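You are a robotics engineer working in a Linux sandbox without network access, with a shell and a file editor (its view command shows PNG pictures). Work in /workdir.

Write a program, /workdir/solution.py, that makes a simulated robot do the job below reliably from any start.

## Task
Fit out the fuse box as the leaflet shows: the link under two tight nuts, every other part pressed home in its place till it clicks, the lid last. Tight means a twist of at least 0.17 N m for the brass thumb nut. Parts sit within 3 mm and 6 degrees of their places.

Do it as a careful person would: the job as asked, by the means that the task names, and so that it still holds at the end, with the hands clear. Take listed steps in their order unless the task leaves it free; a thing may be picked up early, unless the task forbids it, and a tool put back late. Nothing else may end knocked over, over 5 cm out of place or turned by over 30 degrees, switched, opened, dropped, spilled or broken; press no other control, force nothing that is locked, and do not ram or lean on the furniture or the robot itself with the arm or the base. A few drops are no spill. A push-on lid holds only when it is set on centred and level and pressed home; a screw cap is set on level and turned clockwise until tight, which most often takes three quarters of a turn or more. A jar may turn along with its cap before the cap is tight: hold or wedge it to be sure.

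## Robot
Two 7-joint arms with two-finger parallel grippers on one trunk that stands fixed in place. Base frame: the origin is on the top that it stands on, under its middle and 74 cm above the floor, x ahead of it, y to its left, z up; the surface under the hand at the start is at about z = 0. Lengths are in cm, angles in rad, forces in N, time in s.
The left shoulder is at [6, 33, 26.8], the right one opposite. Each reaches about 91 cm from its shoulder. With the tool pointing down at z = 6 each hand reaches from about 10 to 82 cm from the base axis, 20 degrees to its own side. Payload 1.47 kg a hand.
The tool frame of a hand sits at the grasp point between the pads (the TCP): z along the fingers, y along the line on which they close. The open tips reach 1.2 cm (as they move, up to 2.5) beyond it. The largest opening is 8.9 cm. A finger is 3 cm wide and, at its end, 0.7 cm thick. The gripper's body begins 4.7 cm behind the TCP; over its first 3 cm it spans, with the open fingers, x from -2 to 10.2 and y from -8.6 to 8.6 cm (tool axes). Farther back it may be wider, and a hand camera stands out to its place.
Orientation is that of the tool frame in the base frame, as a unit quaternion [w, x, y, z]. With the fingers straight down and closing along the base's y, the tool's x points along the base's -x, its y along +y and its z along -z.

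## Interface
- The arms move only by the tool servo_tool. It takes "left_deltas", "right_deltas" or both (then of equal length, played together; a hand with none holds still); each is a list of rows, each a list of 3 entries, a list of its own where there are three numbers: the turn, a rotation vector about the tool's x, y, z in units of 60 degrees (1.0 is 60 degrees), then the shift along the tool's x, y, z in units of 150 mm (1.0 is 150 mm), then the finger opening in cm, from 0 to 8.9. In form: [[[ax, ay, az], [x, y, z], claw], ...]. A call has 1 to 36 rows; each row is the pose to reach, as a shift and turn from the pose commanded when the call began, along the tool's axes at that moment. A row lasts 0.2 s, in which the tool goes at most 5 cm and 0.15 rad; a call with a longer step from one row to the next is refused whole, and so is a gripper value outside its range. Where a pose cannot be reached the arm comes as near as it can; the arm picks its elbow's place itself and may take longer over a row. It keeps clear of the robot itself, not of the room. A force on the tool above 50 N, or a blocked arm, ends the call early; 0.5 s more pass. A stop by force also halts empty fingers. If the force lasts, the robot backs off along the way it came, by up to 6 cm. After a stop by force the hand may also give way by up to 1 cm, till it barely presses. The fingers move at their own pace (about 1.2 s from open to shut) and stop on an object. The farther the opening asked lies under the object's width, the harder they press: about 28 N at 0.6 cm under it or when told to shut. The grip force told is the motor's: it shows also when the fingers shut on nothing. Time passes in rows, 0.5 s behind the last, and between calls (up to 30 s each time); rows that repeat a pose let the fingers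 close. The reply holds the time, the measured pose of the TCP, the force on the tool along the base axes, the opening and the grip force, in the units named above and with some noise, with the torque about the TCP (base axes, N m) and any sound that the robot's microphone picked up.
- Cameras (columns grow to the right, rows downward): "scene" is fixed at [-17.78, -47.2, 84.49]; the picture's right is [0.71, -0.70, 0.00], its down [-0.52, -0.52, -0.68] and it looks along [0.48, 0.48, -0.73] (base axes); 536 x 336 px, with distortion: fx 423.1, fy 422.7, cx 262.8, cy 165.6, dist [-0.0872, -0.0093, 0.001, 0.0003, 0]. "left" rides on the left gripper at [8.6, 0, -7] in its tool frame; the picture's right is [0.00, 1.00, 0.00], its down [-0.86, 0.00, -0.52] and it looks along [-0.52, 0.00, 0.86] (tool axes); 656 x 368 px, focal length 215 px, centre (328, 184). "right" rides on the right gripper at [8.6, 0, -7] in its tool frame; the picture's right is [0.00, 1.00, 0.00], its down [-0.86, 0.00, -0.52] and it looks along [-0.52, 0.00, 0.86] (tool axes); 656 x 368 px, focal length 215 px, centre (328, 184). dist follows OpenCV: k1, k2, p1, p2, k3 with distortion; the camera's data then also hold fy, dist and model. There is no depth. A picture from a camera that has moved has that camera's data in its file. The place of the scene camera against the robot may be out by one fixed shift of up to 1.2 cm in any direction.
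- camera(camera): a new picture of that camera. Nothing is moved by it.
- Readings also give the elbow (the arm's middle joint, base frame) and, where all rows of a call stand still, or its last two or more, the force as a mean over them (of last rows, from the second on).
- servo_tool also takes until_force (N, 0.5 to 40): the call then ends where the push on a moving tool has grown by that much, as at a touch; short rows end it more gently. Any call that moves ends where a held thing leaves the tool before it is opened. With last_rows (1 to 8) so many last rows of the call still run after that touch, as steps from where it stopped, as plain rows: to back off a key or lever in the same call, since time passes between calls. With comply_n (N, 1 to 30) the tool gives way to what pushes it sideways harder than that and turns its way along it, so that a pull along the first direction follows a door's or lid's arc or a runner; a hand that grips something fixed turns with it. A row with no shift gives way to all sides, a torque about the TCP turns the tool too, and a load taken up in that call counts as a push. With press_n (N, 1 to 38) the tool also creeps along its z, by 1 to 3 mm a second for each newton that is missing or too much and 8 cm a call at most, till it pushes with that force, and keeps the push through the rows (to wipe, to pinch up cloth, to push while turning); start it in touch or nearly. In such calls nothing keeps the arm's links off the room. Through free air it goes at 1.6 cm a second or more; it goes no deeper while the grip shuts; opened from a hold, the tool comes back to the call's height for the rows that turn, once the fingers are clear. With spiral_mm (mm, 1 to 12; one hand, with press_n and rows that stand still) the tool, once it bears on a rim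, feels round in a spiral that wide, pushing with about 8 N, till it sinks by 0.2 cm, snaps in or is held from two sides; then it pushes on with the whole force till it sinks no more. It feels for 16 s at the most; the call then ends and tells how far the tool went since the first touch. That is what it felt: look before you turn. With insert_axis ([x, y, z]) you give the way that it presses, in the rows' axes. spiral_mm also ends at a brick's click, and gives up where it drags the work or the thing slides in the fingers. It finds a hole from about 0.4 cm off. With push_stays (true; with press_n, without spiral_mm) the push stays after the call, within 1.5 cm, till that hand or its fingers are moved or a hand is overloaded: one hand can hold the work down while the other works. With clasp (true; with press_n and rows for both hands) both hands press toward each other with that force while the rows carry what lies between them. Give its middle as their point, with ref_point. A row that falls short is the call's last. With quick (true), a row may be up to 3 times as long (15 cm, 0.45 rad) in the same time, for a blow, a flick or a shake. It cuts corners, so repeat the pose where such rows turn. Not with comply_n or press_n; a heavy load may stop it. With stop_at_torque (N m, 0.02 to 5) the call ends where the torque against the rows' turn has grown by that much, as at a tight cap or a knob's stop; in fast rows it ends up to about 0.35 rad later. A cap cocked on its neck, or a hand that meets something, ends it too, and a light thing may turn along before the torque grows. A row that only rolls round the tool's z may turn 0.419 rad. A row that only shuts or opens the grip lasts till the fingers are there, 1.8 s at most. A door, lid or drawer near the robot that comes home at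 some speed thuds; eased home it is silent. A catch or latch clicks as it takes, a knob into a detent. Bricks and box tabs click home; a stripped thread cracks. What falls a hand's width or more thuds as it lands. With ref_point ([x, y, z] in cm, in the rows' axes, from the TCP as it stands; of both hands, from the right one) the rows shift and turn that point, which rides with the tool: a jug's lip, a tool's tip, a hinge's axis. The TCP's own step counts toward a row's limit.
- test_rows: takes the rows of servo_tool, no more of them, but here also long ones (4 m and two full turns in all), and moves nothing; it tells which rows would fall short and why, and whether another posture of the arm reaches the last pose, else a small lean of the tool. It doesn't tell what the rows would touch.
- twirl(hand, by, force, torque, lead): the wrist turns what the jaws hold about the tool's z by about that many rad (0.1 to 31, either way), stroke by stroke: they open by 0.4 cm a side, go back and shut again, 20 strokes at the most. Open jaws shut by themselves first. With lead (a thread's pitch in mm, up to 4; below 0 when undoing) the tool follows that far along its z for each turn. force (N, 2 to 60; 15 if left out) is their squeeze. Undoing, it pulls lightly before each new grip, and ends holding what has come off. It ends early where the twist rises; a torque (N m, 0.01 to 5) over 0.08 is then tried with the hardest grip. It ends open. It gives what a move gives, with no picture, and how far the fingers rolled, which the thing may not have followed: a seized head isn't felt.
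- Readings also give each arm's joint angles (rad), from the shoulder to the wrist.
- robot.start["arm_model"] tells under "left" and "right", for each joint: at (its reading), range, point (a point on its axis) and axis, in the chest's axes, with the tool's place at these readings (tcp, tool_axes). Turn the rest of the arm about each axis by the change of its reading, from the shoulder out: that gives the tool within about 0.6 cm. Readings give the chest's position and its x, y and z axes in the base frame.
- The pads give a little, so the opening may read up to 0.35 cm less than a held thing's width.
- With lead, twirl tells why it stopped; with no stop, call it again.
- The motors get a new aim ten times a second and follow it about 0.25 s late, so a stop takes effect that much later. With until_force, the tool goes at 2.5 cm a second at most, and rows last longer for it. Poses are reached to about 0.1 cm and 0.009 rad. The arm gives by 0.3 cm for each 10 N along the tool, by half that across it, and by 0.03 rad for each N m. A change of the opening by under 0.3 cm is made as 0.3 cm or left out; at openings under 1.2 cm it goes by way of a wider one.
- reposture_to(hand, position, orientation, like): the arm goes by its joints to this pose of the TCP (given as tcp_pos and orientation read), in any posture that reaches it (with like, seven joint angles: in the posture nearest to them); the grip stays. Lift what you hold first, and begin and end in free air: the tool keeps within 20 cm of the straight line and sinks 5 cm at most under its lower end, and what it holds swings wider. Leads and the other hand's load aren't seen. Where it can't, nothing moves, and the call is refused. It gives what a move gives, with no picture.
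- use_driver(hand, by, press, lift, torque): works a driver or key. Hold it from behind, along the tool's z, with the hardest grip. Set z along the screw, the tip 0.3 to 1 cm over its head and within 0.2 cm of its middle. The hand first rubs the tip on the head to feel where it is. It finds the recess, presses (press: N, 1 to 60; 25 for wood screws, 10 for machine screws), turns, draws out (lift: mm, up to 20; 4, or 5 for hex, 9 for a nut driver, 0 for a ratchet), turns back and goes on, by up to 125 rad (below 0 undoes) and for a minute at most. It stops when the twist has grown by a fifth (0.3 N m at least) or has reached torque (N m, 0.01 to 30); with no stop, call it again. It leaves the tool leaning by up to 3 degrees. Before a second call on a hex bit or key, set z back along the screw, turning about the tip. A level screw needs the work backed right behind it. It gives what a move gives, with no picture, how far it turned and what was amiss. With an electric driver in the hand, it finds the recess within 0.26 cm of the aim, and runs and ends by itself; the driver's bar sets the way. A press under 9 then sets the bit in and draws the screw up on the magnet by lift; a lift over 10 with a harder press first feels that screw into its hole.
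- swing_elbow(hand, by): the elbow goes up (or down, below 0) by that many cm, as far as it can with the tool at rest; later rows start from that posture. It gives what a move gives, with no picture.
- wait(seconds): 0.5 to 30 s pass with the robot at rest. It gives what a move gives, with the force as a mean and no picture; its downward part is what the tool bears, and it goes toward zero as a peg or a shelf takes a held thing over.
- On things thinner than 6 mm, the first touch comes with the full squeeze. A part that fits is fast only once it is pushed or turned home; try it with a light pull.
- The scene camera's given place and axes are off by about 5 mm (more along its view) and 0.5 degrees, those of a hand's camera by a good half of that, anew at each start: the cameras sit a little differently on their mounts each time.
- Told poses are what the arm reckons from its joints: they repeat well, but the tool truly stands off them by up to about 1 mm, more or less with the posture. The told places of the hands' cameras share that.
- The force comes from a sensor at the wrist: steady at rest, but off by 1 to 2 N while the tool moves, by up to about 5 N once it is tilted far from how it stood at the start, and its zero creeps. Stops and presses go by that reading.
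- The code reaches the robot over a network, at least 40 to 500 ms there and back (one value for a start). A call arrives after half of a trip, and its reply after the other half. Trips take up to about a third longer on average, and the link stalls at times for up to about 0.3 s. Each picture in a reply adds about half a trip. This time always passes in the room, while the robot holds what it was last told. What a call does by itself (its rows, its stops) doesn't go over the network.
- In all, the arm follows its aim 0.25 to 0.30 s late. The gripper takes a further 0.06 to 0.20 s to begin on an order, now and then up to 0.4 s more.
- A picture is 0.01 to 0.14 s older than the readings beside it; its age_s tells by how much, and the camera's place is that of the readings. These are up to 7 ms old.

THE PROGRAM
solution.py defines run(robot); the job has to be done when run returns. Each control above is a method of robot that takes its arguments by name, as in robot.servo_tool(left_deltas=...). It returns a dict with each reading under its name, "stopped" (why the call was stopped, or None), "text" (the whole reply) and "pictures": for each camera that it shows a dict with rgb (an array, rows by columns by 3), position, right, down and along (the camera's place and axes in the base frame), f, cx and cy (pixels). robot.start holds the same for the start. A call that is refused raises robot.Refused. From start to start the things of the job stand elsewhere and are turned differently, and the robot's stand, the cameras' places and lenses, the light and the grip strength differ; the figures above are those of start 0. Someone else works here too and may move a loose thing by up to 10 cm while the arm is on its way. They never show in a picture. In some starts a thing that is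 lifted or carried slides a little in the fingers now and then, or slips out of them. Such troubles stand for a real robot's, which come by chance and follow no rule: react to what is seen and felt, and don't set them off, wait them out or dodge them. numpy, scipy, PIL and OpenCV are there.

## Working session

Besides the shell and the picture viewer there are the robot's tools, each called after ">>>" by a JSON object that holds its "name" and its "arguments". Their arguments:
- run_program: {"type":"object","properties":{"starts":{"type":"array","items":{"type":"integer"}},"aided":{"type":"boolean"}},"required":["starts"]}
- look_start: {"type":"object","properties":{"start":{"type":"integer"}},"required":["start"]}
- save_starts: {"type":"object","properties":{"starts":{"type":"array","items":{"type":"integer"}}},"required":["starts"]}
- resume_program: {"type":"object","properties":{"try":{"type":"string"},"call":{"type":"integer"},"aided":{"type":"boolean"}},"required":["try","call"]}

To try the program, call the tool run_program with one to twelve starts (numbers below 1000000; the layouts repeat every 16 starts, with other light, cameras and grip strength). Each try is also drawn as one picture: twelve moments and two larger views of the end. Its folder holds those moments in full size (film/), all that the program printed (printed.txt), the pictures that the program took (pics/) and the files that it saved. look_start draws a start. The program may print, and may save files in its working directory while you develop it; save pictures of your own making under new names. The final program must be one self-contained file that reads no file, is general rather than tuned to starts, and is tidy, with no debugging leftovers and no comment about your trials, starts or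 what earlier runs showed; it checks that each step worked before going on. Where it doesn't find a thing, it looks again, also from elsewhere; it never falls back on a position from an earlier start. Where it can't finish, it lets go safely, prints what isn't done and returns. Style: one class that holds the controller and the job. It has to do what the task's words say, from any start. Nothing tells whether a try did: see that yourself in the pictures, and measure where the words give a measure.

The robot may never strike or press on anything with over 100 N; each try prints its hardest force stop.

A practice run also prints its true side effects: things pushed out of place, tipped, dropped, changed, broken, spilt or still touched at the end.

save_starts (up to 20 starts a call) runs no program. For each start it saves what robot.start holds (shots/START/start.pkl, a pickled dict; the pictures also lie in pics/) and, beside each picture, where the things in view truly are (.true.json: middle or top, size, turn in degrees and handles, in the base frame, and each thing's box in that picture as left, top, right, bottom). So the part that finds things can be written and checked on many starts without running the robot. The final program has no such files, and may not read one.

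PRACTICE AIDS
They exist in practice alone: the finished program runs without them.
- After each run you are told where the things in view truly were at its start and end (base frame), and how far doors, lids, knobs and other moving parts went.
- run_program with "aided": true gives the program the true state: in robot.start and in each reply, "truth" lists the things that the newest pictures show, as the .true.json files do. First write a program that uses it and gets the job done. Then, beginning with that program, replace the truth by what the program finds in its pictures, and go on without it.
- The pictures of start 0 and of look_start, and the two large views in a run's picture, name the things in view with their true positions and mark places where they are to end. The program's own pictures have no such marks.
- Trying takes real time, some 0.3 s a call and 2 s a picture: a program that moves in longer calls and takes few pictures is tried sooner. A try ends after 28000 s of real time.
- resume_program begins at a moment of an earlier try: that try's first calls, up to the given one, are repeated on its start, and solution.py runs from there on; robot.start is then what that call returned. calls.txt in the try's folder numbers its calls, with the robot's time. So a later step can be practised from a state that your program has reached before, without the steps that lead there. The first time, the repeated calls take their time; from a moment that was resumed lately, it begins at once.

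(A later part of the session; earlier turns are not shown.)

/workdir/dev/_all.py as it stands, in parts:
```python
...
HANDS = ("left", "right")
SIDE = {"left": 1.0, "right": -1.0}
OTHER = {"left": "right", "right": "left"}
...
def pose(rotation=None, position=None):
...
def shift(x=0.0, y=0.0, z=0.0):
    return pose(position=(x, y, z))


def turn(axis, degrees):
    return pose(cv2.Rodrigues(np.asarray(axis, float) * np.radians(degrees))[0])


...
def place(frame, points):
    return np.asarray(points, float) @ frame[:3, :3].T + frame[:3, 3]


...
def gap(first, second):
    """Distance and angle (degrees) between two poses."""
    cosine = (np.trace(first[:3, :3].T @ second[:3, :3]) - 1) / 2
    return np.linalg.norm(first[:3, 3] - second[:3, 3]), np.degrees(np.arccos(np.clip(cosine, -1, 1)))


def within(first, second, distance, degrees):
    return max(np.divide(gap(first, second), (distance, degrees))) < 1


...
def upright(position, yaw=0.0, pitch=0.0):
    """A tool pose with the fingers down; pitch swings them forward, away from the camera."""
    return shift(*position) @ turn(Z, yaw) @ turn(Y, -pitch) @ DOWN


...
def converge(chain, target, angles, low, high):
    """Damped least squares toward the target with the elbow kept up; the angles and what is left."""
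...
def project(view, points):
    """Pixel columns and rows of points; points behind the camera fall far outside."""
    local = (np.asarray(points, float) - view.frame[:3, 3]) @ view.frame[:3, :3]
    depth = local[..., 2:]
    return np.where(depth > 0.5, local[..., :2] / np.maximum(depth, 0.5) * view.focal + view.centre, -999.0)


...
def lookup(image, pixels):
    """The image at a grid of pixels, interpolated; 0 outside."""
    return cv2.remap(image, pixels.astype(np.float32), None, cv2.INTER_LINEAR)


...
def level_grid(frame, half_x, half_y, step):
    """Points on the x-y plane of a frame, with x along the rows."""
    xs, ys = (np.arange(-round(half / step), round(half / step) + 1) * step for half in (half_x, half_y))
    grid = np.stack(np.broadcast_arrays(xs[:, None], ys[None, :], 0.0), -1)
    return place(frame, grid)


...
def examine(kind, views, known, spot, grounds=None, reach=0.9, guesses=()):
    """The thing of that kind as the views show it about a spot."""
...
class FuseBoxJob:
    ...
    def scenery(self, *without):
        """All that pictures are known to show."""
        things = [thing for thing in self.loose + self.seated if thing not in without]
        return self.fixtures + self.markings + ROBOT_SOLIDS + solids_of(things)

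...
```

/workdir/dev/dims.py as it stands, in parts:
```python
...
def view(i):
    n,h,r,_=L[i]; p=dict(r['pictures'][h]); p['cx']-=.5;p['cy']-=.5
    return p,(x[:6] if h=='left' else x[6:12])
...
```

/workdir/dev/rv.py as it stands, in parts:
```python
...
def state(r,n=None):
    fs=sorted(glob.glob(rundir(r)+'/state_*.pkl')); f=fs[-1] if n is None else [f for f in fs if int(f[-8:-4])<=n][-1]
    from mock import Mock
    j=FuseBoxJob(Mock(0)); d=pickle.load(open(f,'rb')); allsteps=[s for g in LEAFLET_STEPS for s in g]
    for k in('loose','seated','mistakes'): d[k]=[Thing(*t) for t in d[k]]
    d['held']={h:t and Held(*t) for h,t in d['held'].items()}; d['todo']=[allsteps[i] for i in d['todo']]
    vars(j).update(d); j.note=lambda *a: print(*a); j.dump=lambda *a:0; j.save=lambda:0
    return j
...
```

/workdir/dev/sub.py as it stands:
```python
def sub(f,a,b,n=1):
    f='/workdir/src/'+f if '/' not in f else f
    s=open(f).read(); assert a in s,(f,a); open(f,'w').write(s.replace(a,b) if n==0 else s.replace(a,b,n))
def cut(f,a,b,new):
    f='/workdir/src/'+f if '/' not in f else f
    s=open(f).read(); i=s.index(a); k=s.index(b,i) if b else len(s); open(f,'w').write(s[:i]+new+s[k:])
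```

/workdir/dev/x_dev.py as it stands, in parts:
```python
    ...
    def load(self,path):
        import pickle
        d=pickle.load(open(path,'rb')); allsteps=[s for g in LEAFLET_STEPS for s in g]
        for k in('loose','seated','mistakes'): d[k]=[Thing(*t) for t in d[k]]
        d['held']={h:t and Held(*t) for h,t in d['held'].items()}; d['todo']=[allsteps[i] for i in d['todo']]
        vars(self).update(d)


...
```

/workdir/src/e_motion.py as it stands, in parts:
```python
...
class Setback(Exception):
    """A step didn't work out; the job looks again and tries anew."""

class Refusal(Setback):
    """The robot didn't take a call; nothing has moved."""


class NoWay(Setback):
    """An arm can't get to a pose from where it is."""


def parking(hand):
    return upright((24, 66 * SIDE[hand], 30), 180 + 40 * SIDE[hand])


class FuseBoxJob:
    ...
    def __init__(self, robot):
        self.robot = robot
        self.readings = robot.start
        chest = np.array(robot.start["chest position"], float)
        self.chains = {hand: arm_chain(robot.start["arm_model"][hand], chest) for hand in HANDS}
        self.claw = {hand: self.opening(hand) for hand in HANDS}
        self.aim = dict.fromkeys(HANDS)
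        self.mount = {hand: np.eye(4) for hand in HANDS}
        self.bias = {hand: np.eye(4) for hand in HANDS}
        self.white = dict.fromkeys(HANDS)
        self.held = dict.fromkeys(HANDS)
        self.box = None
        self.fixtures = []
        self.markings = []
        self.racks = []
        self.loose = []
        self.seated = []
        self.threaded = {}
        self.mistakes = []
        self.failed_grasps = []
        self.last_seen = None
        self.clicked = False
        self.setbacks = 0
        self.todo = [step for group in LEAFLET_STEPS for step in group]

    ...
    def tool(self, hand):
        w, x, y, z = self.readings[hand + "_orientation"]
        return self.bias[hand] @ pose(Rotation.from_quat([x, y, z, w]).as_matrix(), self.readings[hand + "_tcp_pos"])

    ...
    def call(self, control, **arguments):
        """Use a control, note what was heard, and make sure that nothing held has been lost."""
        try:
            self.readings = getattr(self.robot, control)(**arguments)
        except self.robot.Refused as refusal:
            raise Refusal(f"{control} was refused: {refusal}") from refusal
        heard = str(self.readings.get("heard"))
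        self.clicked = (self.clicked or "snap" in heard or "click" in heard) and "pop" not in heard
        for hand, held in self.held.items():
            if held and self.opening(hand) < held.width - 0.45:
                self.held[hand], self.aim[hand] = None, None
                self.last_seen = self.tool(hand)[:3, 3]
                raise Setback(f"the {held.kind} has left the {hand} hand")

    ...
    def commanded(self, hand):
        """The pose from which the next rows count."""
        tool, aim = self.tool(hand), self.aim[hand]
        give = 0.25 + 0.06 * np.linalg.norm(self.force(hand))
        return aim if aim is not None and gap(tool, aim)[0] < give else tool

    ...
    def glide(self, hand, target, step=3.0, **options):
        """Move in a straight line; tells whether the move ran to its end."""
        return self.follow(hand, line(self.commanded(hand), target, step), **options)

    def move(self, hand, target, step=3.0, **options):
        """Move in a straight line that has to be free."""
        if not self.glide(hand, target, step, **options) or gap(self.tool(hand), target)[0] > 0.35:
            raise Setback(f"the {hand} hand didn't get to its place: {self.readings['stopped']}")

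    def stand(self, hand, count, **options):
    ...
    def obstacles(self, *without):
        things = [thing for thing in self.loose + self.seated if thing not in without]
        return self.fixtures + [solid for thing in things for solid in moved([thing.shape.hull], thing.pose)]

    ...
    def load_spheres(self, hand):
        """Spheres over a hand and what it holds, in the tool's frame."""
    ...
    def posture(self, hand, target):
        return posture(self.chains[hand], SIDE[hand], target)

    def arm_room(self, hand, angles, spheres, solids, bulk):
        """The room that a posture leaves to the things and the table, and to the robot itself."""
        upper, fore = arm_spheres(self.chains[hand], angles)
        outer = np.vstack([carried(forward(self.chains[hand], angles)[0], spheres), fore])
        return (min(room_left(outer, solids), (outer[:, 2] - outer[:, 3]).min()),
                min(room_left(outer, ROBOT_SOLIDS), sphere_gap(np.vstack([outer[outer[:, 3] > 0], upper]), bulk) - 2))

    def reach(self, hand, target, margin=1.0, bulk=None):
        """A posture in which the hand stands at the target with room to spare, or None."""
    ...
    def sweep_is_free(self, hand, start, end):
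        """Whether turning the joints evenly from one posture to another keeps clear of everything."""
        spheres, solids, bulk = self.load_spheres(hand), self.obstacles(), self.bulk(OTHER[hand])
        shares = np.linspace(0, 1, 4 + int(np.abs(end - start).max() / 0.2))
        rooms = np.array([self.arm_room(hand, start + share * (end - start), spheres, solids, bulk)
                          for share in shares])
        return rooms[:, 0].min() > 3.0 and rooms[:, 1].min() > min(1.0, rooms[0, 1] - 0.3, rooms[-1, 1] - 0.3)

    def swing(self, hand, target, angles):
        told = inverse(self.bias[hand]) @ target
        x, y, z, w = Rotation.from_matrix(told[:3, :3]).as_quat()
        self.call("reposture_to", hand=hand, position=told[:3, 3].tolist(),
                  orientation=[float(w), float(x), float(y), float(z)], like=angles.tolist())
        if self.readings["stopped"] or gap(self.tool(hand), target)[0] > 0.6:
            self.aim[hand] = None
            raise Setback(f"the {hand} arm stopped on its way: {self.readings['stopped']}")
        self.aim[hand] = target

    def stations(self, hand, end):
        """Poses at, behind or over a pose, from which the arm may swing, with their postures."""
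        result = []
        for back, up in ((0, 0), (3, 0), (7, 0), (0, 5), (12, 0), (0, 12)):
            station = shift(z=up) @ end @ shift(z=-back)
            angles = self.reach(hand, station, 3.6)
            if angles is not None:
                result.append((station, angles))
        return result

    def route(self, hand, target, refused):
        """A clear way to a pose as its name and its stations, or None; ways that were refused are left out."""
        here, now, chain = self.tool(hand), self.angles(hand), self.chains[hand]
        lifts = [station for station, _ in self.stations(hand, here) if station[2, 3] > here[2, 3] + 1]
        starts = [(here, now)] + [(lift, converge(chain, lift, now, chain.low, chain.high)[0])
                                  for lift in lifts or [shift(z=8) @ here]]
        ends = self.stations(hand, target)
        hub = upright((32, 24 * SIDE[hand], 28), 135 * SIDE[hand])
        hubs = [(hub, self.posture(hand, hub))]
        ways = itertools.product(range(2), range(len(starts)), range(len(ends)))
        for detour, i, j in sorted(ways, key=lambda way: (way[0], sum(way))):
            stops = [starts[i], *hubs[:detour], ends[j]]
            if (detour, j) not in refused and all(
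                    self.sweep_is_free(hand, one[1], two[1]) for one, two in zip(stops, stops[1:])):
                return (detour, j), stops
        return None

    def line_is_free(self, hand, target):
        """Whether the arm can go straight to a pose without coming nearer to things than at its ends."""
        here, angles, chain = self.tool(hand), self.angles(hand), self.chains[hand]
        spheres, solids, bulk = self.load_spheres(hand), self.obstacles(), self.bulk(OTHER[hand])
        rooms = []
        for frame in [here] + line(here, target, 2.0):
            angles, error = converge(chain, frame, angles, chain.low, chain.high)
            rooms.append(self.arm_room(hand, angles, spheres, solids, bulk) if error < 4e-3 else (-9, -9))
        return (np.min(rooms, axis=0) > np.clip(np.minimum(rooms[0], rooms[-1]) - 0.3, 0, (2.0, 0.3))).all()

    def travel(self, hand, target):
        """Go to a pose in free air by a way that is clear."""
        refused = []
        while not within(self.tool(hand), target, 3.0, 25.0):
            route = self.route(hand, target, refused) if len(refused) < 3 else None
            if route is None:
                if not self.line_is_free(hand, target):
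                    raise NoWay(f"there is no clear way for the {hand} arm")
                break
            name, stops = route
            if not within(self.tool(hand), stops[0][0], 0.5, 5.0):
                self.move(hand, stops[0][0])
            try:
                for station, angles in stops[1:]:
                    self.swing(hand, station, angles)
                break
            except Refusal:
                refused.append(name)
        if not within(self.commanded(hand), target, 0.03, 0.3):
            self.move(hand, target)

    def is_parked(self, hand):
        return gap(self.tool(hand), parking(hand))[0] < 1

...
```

View /workdir/v/m.png

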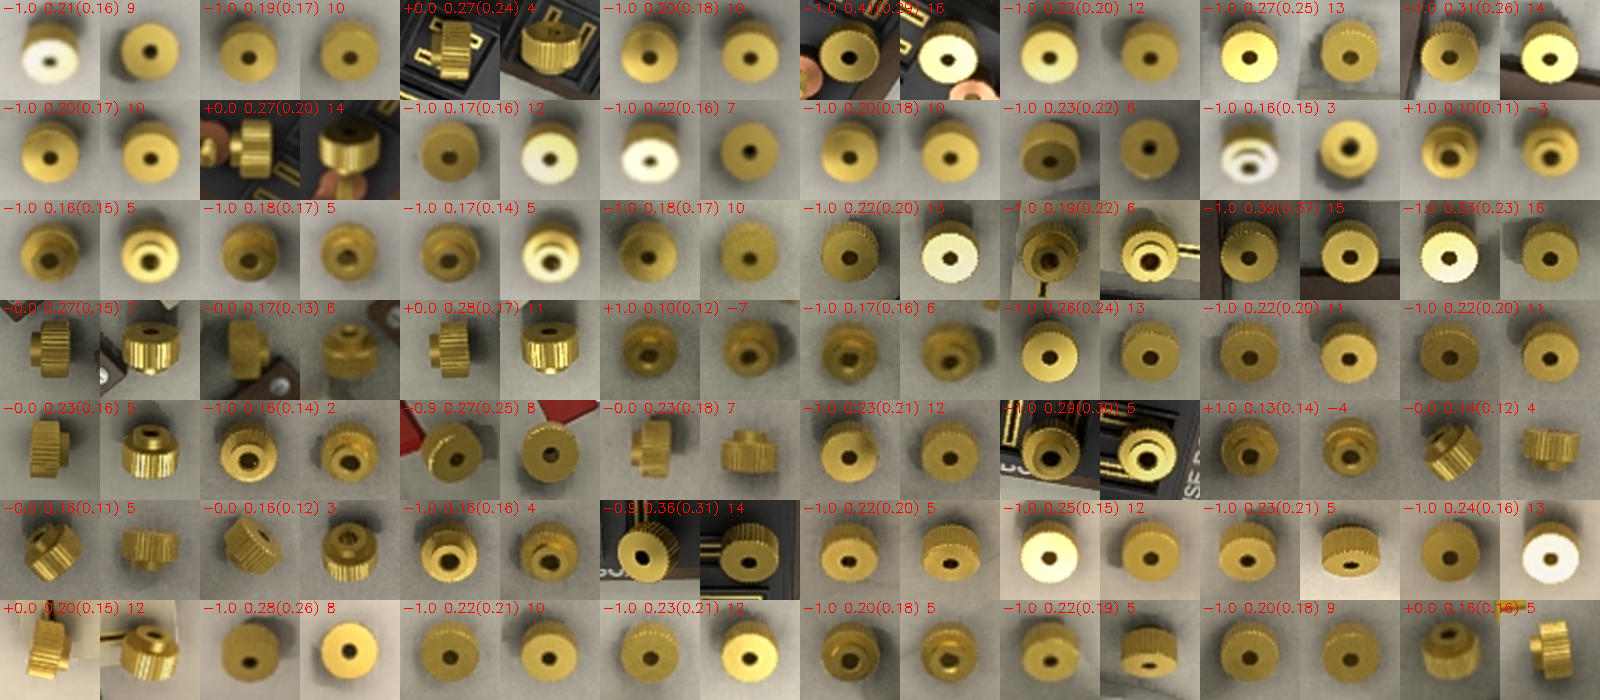

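```bash
cd /workdir && cat dev/rv.py dev/reviews.py dev/lib.py dev/mock.py; cat /tmp/p4.py
```

```text
from ds import *
def unpickle_all(path):
    out=[]
    with open(path,'rb') as f:
        while True:
            try: out.append(pickle.load(f))
            except EOFError: return out
def rundir(r):
    return sorted(glob.glob(f'/workdir/runs/{r}*'))[0]
def views(r):
    d=rundir(r); pics=[(f,json.load(open(f))) for f in sorted(glob.glob(d+'/pics/*.json')) if 'true' not in f and '/000_' not in f and 'scene' not in f]
    out=[]; k=0
    for m in unpickle_all(d+'/views.pkl'):
        while k<len(pics) and np.abs(np.array(pics[k][1]['position'])-m['told'][:3,3]).max()>0.011: k+=1
        if k>=len(pics): break
        m['rgb']=np.ascontiguousarray(cv2.imread(pics[k][0][:-5]+'.png')[...,::-1]); m['file']=pics[k][0][:-5]+'.png'; k+=1
        v=fat(m); v.tone=v.rgb/v.white; out.append(v)
    return out
def state(r,n=None):
    fs=sorted(glob.glob(rundir(r)+'/state_*.pkl')); f=fs[-1] if n is None else [f for f in fs if int(f[-8:-4])<=n][-1]
    from mock import Mock
    j=FuseBoxJob(Mock(0)); d=pickle.load(open(f,'rb')); allsteps=[s for g in LEAFLET_STEPS for s in g]
    for k in('loose','seated','mistakes'): d[k]=[Thing(*t) for t in d[k]]
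    d['held']={h:t and Held(*t) for h,t in d['held'].items()}; d['todo']=[allsteps[i] for i in d['todo']]
    vars(j).update(d); j.note=lambda *a: print(*a); j.dump=lambda *a:0; j.save=lambda:0
    return j
def save(name,im): cv2.imwrite(f'/workdir/v/{name}.png',np.ascontiguousarray(im[...,::-1]))
from rv import *
import re
def reviews(r,kind=None):
    """(n, kind, merit, middle, up, views) of each review in a run"""
    V=views(r); out=[]
    for l in open(rundir(r)+'/log.txt'):
        m=re.match(r'\[(\d+) t\d+\] review (.*) (-?\d\.\d\d) (-?\d\.\d\d) \[(.*)\] \[(.*)\]',l)
        if m:
            w=m[2].split(); k=' '.join(w[len(w)//2:]) if w[:len(w)//2]==w[len(w)//2:] else m[2]
            if kind and k!=kind: continue
            n=int(m[1]); p=np.array(m[5].split(),float)
            vs=[v for v in V if n-8<=v.n<=n and np.linalg.norm(v.frame[:3,3]-p)<26][-2:]
            out.append(SimpleNamespace(n=n,kind=k,merit=float(m[3]),latest=float(m[4]),middle=p,up=np.array(m[6].split(),float),views=vs,run=r))
    return out
import sys,glob,json,pickle,time,numpy as np,cv2
sys.path.insert(0,'/workdir/dev')
from mont import mont
np.set_printoptions(precision=3,suppress=True,linewidth=200)
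_src=''.join(open(f).read() for f in sorted(glob.glob('/workdir/src/*.py')))
open('/workdir/dev/_all.py','w').write(_src)
from _all import *
def load_pic(path):
    p=json.load(open(path[:-4]+'.json')); p['rgb']=np.ascontiguousarray(cv2.imread(path)[...,::-1]); return p
def view_of(path,hand,opening=8.9):
    p=load_pic(path); told=axes(p['along'],p['right'],p['position'])
    v=make_view(p,hand,told@inverse(CAMERA),opening); return v
def fat(d,white=None):
    v=SimpleNamespace(**d); v.maps={}
    v.open=np.ones(v.rgb.shape[:2],np.float32); paint(v.open,v,moved(hand_solids(v.opening)[:-1],v.tool),0.0,grow=9)
    if white is not None: v.tone=v.rgb/white[v.hand]
    return v
def wire(im,v,solids,col=(255,0,255),k=1):
    for s in solids:
        n=len(s.corners)//2
        for a,b in [(i,(i+1)%n) for i in range(n)]+[(n+i,n+(i+1)%n) for i in range(n)]+([] if s.smooth else [(i,n+i) for i in range(n)]):
            p=project(v,np.linspace(s.corners[a],s.corners[b],12)); p=p[p[:,0]>-900]
            if len(p)>1: cv2.polylines(im,[np.round(((p+.5)*k-.5).clip(-3000,3000)*16).astype(np.int32)],False,col,1,cv2.LINE_AA,4)
    return im
def crop(v,p,r=3.2,size=120,im=None):
    c=project(v,p); d=np.linalg.norm(np.array(p)-v.frame[:3,3]); R=r/d*v.focal
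    g=np.linspace(-R,R,size); px=np.stack(np.meshgrid(c[0]+g,c[1]+g),-1).astype(np.float32)
    return cv2.remap(v.rgb if im is None else im,px,None,cv2.INTER_CUBIC)
from lib import *
class Mock:
    """kinematics only"""
    class Refused(Exception): pass
    def __init__(s,n):
        s.start=pickle.load(open(f'/workdir/shots/{n}/start.pkl','rb')); s.r=dict(s.start); s.r['stopped']=None
        s.ch={h:arm_chain(s.start['arm_model'][h],np.array(s.start['chest position'])) for h in HANDS}; s.log=[]
    def T(s,h):
        w,x,y,z=s.r[h+'_orientation']; return pose(Rotation.from_quat([x,y,z,w]).as_matrix(),s.r[h+'_tcp_pos'])
    def set(s,h,T,q):
        x,y,z,w=Rotation.from_matrix(T[:3,:3]).as_quat(); s.r=dict(s.r); s.r.update({h+'_orientation':[w,x,y,z],h+'_tcp_pos':T[:3,3].tolist(),h+'_joint angles':list(q)})
    def reposture_to(s,hand,position,orientation,like):
        w,x,y,z=orientation; s.set(hand,pose(Rotation.from_quat([x,y,z,w]).as_matrix(),position),like); s.log.append('swing'); return s.r
    def servo_tool(s,**k):
        for h in HANDS:
            if h+'_deltas' in k:
                T0=s.T(h); q=np.array(s.r[h+'_joint angles']); c=s.ch[h]
                for a,b,cl in k[h+'_deltas']:
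                    T=T0@nudge([*np.array(b)*15,*np.array(a)*np.radians(60)]); q,e=converge(c,T,q,c.low,c.high)
                if e>5e-3: print('MOCK short',h,e)
                s.set(h,T,q); s.r[h+'_gripper_width']=cl
        s.log.append('glide'); return s.r
def truth(n):
    T={}
    for f in glob.glob(f'/workdir/shots/{n}/pics/*.true.json'):
        d=json.load(open(f)); d=d if isinstance(d,list) else d.get('things',d)
        for t in d: T[(t['name'],tuple(t['centre']))]=t
    return list(T.values())
from rv import *
from mock import *
np.set_printoptions(precision=1,suppress=True,linewidth=200)
steps=[s for g in LEAFLET_STEPS for s in g]
for bx,by in [(25,8),(30,0),(35,-27),(35,23)]:
    j=state('026_start18',60); D=shift(bx,by)@inverse(j.box); j.box=D@j.box; j.fixtures=moved(j.fixtures,D); j.loose=[]; j.note=lambda *a:0
    j.mount={h:np.eye(4) for h in HANDS}; j.bias={h:np.eye(4) for h in HANDS}
    j.picture=lambda h: 'v'
    out=[]
    for hand in HANDS:
        o=''
        for s in [steps[i] for i in (0,1,2,3,7,8,13,14,18,19)]:
            for h in HANDS: j.robot.set(h,parking(h),j.posture(h,parking(h)))
            j.readings=j.robot.r; j.aim=dict.fromkeys(HANDS)
            m=SHAPES[s.kind]; j.held={hand:Held(s.kind,inverse(top_grip(m)),hold_width(m),'set'),OTHER[hand]:None}
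            j.robot.r[hand+'_gripper_width']=hold_width(m); j.claw[hand]=hold_width(m)
            got=[]
            j.measure_held=lambda h,v: v and got.append((strain(j.angles(OTHER[h])),(heading(j.tool(OTHER[h]))-heading(j.tool(h))+180)%360-180))
            try:
                j.hover_over(hand,s,3.0); o+=f' {s.kind.split()[-1][:4]}:{strain(j.angles(hand)):.1f}'+('/%.1f@%d'%got[0] if got else '/NONE')
            except Setback as e: o+=f' {s.kind.split()[-1][:4]}:FAIL({str(e)[:18]})'
        print(bx,by,hand[0],o)
```

```bash
cd /workdir && cat > /tmp/v4.py <<'E'
from rv import *
np.set_printoptions(precision=2,suppress=True,linewidth=200)
D=pickle.load(open('/tmp/nuts.pkl','rb')); st={}; seen=[]; rows=[]
def uneven(view,top):
    grid=level_grid(np.eye(4),0.95,0.95,0.06).reshape(-1,3); r=np.linalg.norm(grid,axis=1); grid=grid[(r>0.52)&(r<0.93)]
    shade=lookup(np.log(cv2.GaussianBlur(view.tone.sum(2),(0,0),0.6)+0.05),project(view,place(top,grid))[None])[0]
    A=np.column_stack([np.ones(len(grid)),grid[:,:2]])
    return np.std(shade-A@np.linalg.lstsq(A,shade,rcond=None)[0])
for run,n,merit,mid,up,vs in D:
    if any(r==run and np.linalg.norm(m-mid)<0.15 and abs(k-n)<80 for r,m,k in seen): continue
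    seen.append((run,mid,n))
    j=st.setdefault(run,state(run)); j.loose=[]
    V=[fat(d) for d in vs]
    for v in V: v.tone=v.rgb/v.white
    t=examine('nut',V,j.scenery(),mid)
    tr=[x for v in V for x in v.truth if 'nut' in x['name'] and np.linalg.norm(np.array(x['centre'])-t.middle)<1.2]
    tilt=tr[-1]['tilt'] if tr else -1
    if abs(t.pose[2,2])>0.7:
        top=t.pose if t.pose[2,2]<0 else t.pose@shift(z=1.5)
        rows.append((tilt,t.pose[2,2],[uneven(v,top) for v in V],t.merit,t.middle-tr[-1]['centre'] if tr else None))
    else: print('lying',tilt,t.pose[:3,2],tr and {k:tr[-1][k] for k in tr[-1] if k not in('name','box')},t.middle)
for r in sorted(rows,key=lambda r:(r[0]>90,max(r[2]))): print(r[0],'%.1f'%r[1],np.array(r[2]).round(3).tolist(),'%.2f'%r[3],r[4])
E
./py /tmp/v4.py
```

```text
lying 90 [0.92 0.39 0.04] {'centre': [29.8, -0.5, 4.7], 'size': [2.3, 2.2, 1.5], 'yaw': 112.0, 'tilt': 90, 'foot_top_z': [3.2, 6.3]} [29.84 -0.47  4.73]
lying 90 [-0.86 -0.51  0.05] {'centre': [26.9, 1.3, 4.7], 'size': [2.3, 2.2, 1.5], 'yaw': -58.0, 'tilt': 90, 'foot_top_z': [3.2, 6.3]} [26.83  1.3   4.75]
lying 90 [-0.75  0.67 -0.  ] {'centre': [26.3, -1.1, 1.1], 'size': [2.3, 2.2, 1.5], 'yaw': 48.0, 'tilt': 90, 'foot_top_z': [-0.3, 2.5]} [26.33 -1.09  1.12]
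lying 90 [-0.8  0.6 -0. ] {'centre': [26.5, -0.9, 1.1], 'size': [2.3, 2.2, 1.5], 'yaw': -130.0, 'tilt': 90, 'foot_top_z': [-0.3, 2.5]} [26.51 -0.86  1.12]
lying 90 [-0.78  0.63  0.  ] {'centre': [25.1, -2.5, 1.1], 'size': [2.3, 2.2, 1.5], 'yaw': 51.0, 'tilt': 90, 'foot_top_z': [-0.5, 2.7]} [25.13 -2.49  1.12]
lying 90 [ 0.56 -0.83 -0.  ] {'centre': [49.6, -4.2, 1.1], 'size': [2.3, 2.2, 1.5], 'yaw': 33.0, 'tilt': 90, 'foot_top_z': [-0.3, 2.5]} [49.6  -4.27  1.12]
lying 90 [-0.66  0.75 -0.  ] {'centre': [18.4, -25.1, 1.1], 'size': [2.3, 2.2, 1.5], 'yaw': -139.0, 'tilt': 90, 'foot_top_z': [-0.3, 2.5]} [ 18.45 -25.15   1.12]
lying 90 [ 0.94 -0.34 -0.  ] {'centre': [14.7, -17.1, 1.1], 'size': [2.3, 2.2, 1.5], 'yaw': -110.0, 'tilt': 90, 'foot_top_z': [-0.3, 2.5]} [ 14.72 -17.1    1.12]
lying 90 [ 0.95 -0.33 -0.  ] {'centre': [14.7, -17.1, 1.1], 'size': [2.3, 2.2, 1.5], 'yaw': -110.0, 'tilt': 90, 'foot_top_z': [-0.3, 2.5]} [ 14.73 -17.11   1.12]
lying 90 [ 0.94 -0.33 -0.  ] {'centre': [14.7, -17.1, 1.1], 'size': [2.3, 2.2, 1.5], 'yaw': -110.0, 'tilt': 90, 'foot_top_z': [-0.3, 2.5]} [ 14.79 -17.11   1.12]
lying 90 [-0.32 -0.94  0.05] {'centre': [27.1, -11.8, 2.9], 'size': [2.3, 2.2, 1.5], 'yaw': 162.0, 'tilt': 90, 'foot_top_z': [1.5, 4.3]} [ 27.13 -11.83   2.86]
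lying 90 [-0.2  -0.98  0.  ] {'centre': [10.4, 22.8, 1.1], 'size': [2.3, 2.2, 1.5], 'yaw': 170.0, 'tilt': 90, 'foot_top_z': [-0.5, 2.7]} [10.28 22.78  1.12]
0 -1.0 [0.007, 0.007] 0.27 [ 0.01 -0.1  -0.04]
0 -1.0 [0.01, 0.007] 0.25 [ 0.03 -0.01 -0.04]
0 -1.0 [0.01, 0.009] 0.22 [-0.   -0.08 -0.04]
0 -1.0 [0.011, 0.008] 0.28 [ 0.16 -0.   -0.04]
22 -0.9 [0.011, 0.009] 0.27 [-0.    0.02  0.  ]
0 -1.0 [0.013, 0.011] 0.22 [ 0.02  0.   -0.04]
0 -1.0 [0.014, 0.004] 0.24 [ 0.09  0.08 -0.04]
0 -1.0 [0.016, 0.012] 0.23 [-0.04 -0.01 -0.04]
0 -1.0 [0.006, 0.016] 0.33 [ 0.01 -0.08 -0.04]
0 -1.0 [0.016, 0.016] 0.22 [-0.02 -0.08 -0.04]
0 -1.0 [0.017, 0.01] 0.22 [-0.06 -0.07 -0.04]
0 -1.0 [0.01, 0.018] 0.21 [ 0.02 -0.04 -0.04]
0 -1.0 [0.019, 0.017] 0.22 [-0.06  0.01 -0.04]
0 -1.0 [0.012, 0.021] 0.22 [-0.06 -0.13 -0.04]
0 -1.0 [0.022, 0.006] 0.17 [-0.01 -0.02 -0.04]
0 -1.0 [0.023, 0.009] 0.19 [-0.02 -0.07 -0.04]
0 -1.0 [0.025, 0.015] 0.20 [-0.06 -0.02 -0.04]
4 -1.0 [0.026, 0.006] 0.41 [ 0.01 -0.04 -0.05]
0 -1.0 [0.029, 0.005] 0.22 [ 0.04  0.08 -0.04]
0 -1.0 [0.013, 0.032] 0.23 [ 0.1  -0.01 -0.04]
0 -1.0 [0.014, 0.033] 0.22 [ 0.15  0.05 -0.04]
0 -1.0 [0.034, 0.012] 0.26 [ 0.01 -0.07 -0.04]
0 -1.0 [0.035, 0.013] 0.23 [-0.01 -0.08 -0.04]
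0 -1.0 [0.052, 0.015] 0.18 [-0.05 -0.04 -0.04]
0 -1.0 [0.053, 0.003] 0.31 [-0.01 -0.   -0.04]
26 -0.9 [0.06, 0.012] 0.36 [-0.02  0.03 -0.11]
0 -1.0 [0.07, 0.006] 0.20 [ 0.04 -0.01 -0.04]
0 -1.0 [0.077, 0.006] 0.20 [-0.03  0.02 -0.04]
0 -1.0 [0.08, 0.005] 0.20 [-0.03  0.05 -0.04]
0 -1.0 [0.1, 0.014] 0.23 [-0.03 -0.01 -0.04]
0 -1.0 [0.102, 0.022] 0.39 [-0.02  0.01 -0.04]
-1 -1.0 [0.097, 0.112] 0.16 None
-1 1.0 [0.125, 0.094] 0.10 None
-1 -1.0 [0.184, 0.109] 0.16 None
180 -1.0 [0.061, 0.061] 0.18 [-0.01  0.03 -0.47]
180 1.0 [0.067, 0.087] 0.13 [ 0.02 -0.01 -0.04]
180 1.0 [0.103, 0.088] 0.10 [-0.01  0.1  -0.04]
180 -1.0 [0.068, 0.105] 0.20 [-0.06  0.01 -0.47]
180 -1.0 [0.106, 0.08] 0.17 [-0.    0.08 -0.46]
180 -1.0 [0.072, 0.133] 0.17 [ 0.03  0.03 -0.42]
180 -1.0 [0.147, 0.154] 0.29 [-0.04 -0.03 -0.42]
180 -1.0 [0.154, 0.104] 0.16 [ 0.03 -0.03 -0.43]
180 -1.0 [0.161, 0.046] 0.16 [-0.08 -0.05 -0.47]
180 -1.0 [0.173, 0.156] 0.19 [ 0.02 -0.02 -0.47]
```

```bash
cd /workdir && cat dev/sub.py mk py && cat > /tmp/e1.py <<'E'
import sys; sys.path.insert(0,'/workdir/dev')
from sub import sub,cut
M='src/e_motion.py'
cut(M,'class Refusal(Setback):','def parking(hand):','''class NoWay(Setback):
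    """An arm can't get to a pose from where it is; nothing has been touched."""


''')
sub(M,'raise Refusal(f"{control} was refused','raise NoWay(f"{control} was refused')
sub(M,'''        if not self.glide(hand, target, step, **options) or gap(self.tool(hand), target)[0] > 0.35:
            raise Setback(f"the {hand} hand didn't get to its place: {self.readings['stopped']}")
''','''        if not self.glide(hand, target, step, **options):
            raise Setback(f"the {hand} hand has met something")
        if not within(self.tool(hand), target, 0.35, 4.0):
            self.aim[hand] = None
            raise NoWay(f"the {hand} hand falls short of its place")
''')
cut(M,'    def stations(self, hand, end):','    def line_is_free(self','''    def stations(self, hand, end):
        """Poses at, behind or over a pose, to which the arm may swing, with their postures."""
        poses = [shift(z=up) @ end @ shift(z=-back) for back, up in ((0, 0), (3, 0), (7, 0), (0, 5), (12, 0), (0, 12))]
        stations = [(station, self.reach(hand, station, 3.6)) for station in poses]
        return [(station, angles) for station, angles in stations if angles is not None]

    def departures(self, hand):
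        """Numbered poses, with their postures, to which a hand can draw back before its arm swings."""
        here, now, chain = self.tool(hand), self.angles(hand), self.chains[hand]
        spheres, solids, bulk = self.load_spheres(hand), self.obstacles(), self.bulk(OTHER[hand])
        direct = [here, here @ shift(z=-3), here @ shift(z=-7), shift(z=5) @ here, here @ shift(z=-12), shift(z=12) @ here]
        aside = [self.last_station[hand]] + [turn(Z, angle) @ shift(9, 0, 5) @ turn(Z, -angle) @ here
                                             for angle in SIDE[hand] * np.array([45, 0, 90, -45, 135, -90, 180])]
        for number, frame in enumerate(direct + aside):
            angles, error = converge(chain, frame, now, chain.low, chain.high)
            things, own = self.arm_room(hand, angles, spheres, solids, bulk)
            if number == 0 or error < 4e-3 and things > 3.3 and (
                    own > 0.3 and frame[2, 3] > here[2, 3] + 1 if number < len(direct) else self.line_is_free(hand, frame)):
                yield number, (frame, angles)

    def route(self, hand, target, barred):
        """The legs of a clear way to a pose as (name, pose, posture), or None; barred names are left out."""
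        ends = self.stations(hand, target)
        hub = upright((32, 24 * SIDE[hand], 28), 135 * SIDE[hand])
        hubs = [(hub, self.posture(hand, hub))]
        for detour, (i, start), (j, end) in sorted(itertools.product(range(2), self.departures(hand), enumerate(ends)),
                                                   key=lambda way: way[1][0] + way[2][0] + 6 * way[0]):
            names, stops = [i, *["hub"] * detour, (detour, j)], [start, *hubs[:detour], end]
            if not any(name in barred for name in names) and all(
                    self.sweep_is_free(hand, one[1], two[1]) for one, two in zip(stops, stops[1:])):
                return [(name, *stop) for name, stop in zip(names, stops)]
        return None

''')
cut(M,'    def travel(self, hand, target):','    def is_parked(','''    def travel(self, hand, target):
        """Go to a pose in free air by a way that is clear."""
        barred = []
        while not within(self.tool(hand), target, 3.0, 25.0):
            legs = self.route(hand, target, barred) if len(barred) < 5 else None
            if legs is None:
                if not self.line_is_free(hand, target):
                    raise NoWay(f"there is no clear way for the {hand} arm")
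                break
            name, start, _ = legs[0]
            try:
                if not within(self.tool(hand), start, 0.5, 5.0):
                    self.move(hand, start)
                for name, station, angles in legs[1:]:
                    self.swing(hand, station, angles)
                break
            except NoWay:
                barred.append(name)
        if not within(self.commanded(hand), target, 0.03, 0.3):
            self.move(hand, target)

''')
sub(M,'''            raise Setback(f"the {hand} arm stopped on its way: {self.readings['stopped']}")
        self.aim[hand] = target
''','''            raise Setback(f"the {hand} arm has stopped on its way")
        self.aim[hand] = self.last_station[hand] = target
''')
sub(M,'''        self.white = dict.fromkeys(HANDS)
''','''        self.last_station = {hand: self.tool(hand) for hand in HANDS}
        self.white = dict.fromkeys(HANDS)
''')
E
./py /tmp/e1.py; grep -n "Refusal" src/*.py dev/x_*.py
```

```text
def sub(f,a,b,n=1):
    f='/workdir/src/'+f if '/' not in f else f
    s=open(f).read(); assert a in s,(f,a); open(f,'w').write(s.replace(a,b) if n==0 else s.replace(a,b,n))
def cut(f,a,b,new):
    f='/workdir/src/'+f if '/' not in f else f
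    s=open(f).read(); i=s.index(a); k=s.index(b,i) if b else len(s); open(f,'w').write(s[:i]+new+s[k:])
#!/usr/bin/env bash
cd /workdir; cat src/*.py "$@" > solution.py; python3 -m py_compile solution.py && wc -l solution.py
#!/usr/bin/env bash
cd /workdir; PYTHONPATH=$PYTHONPATH:/workdir/dev OMP_NUM_THREADS=1 OPENBLAS_NUM_THREADS=1 exec python3 "$@"
```

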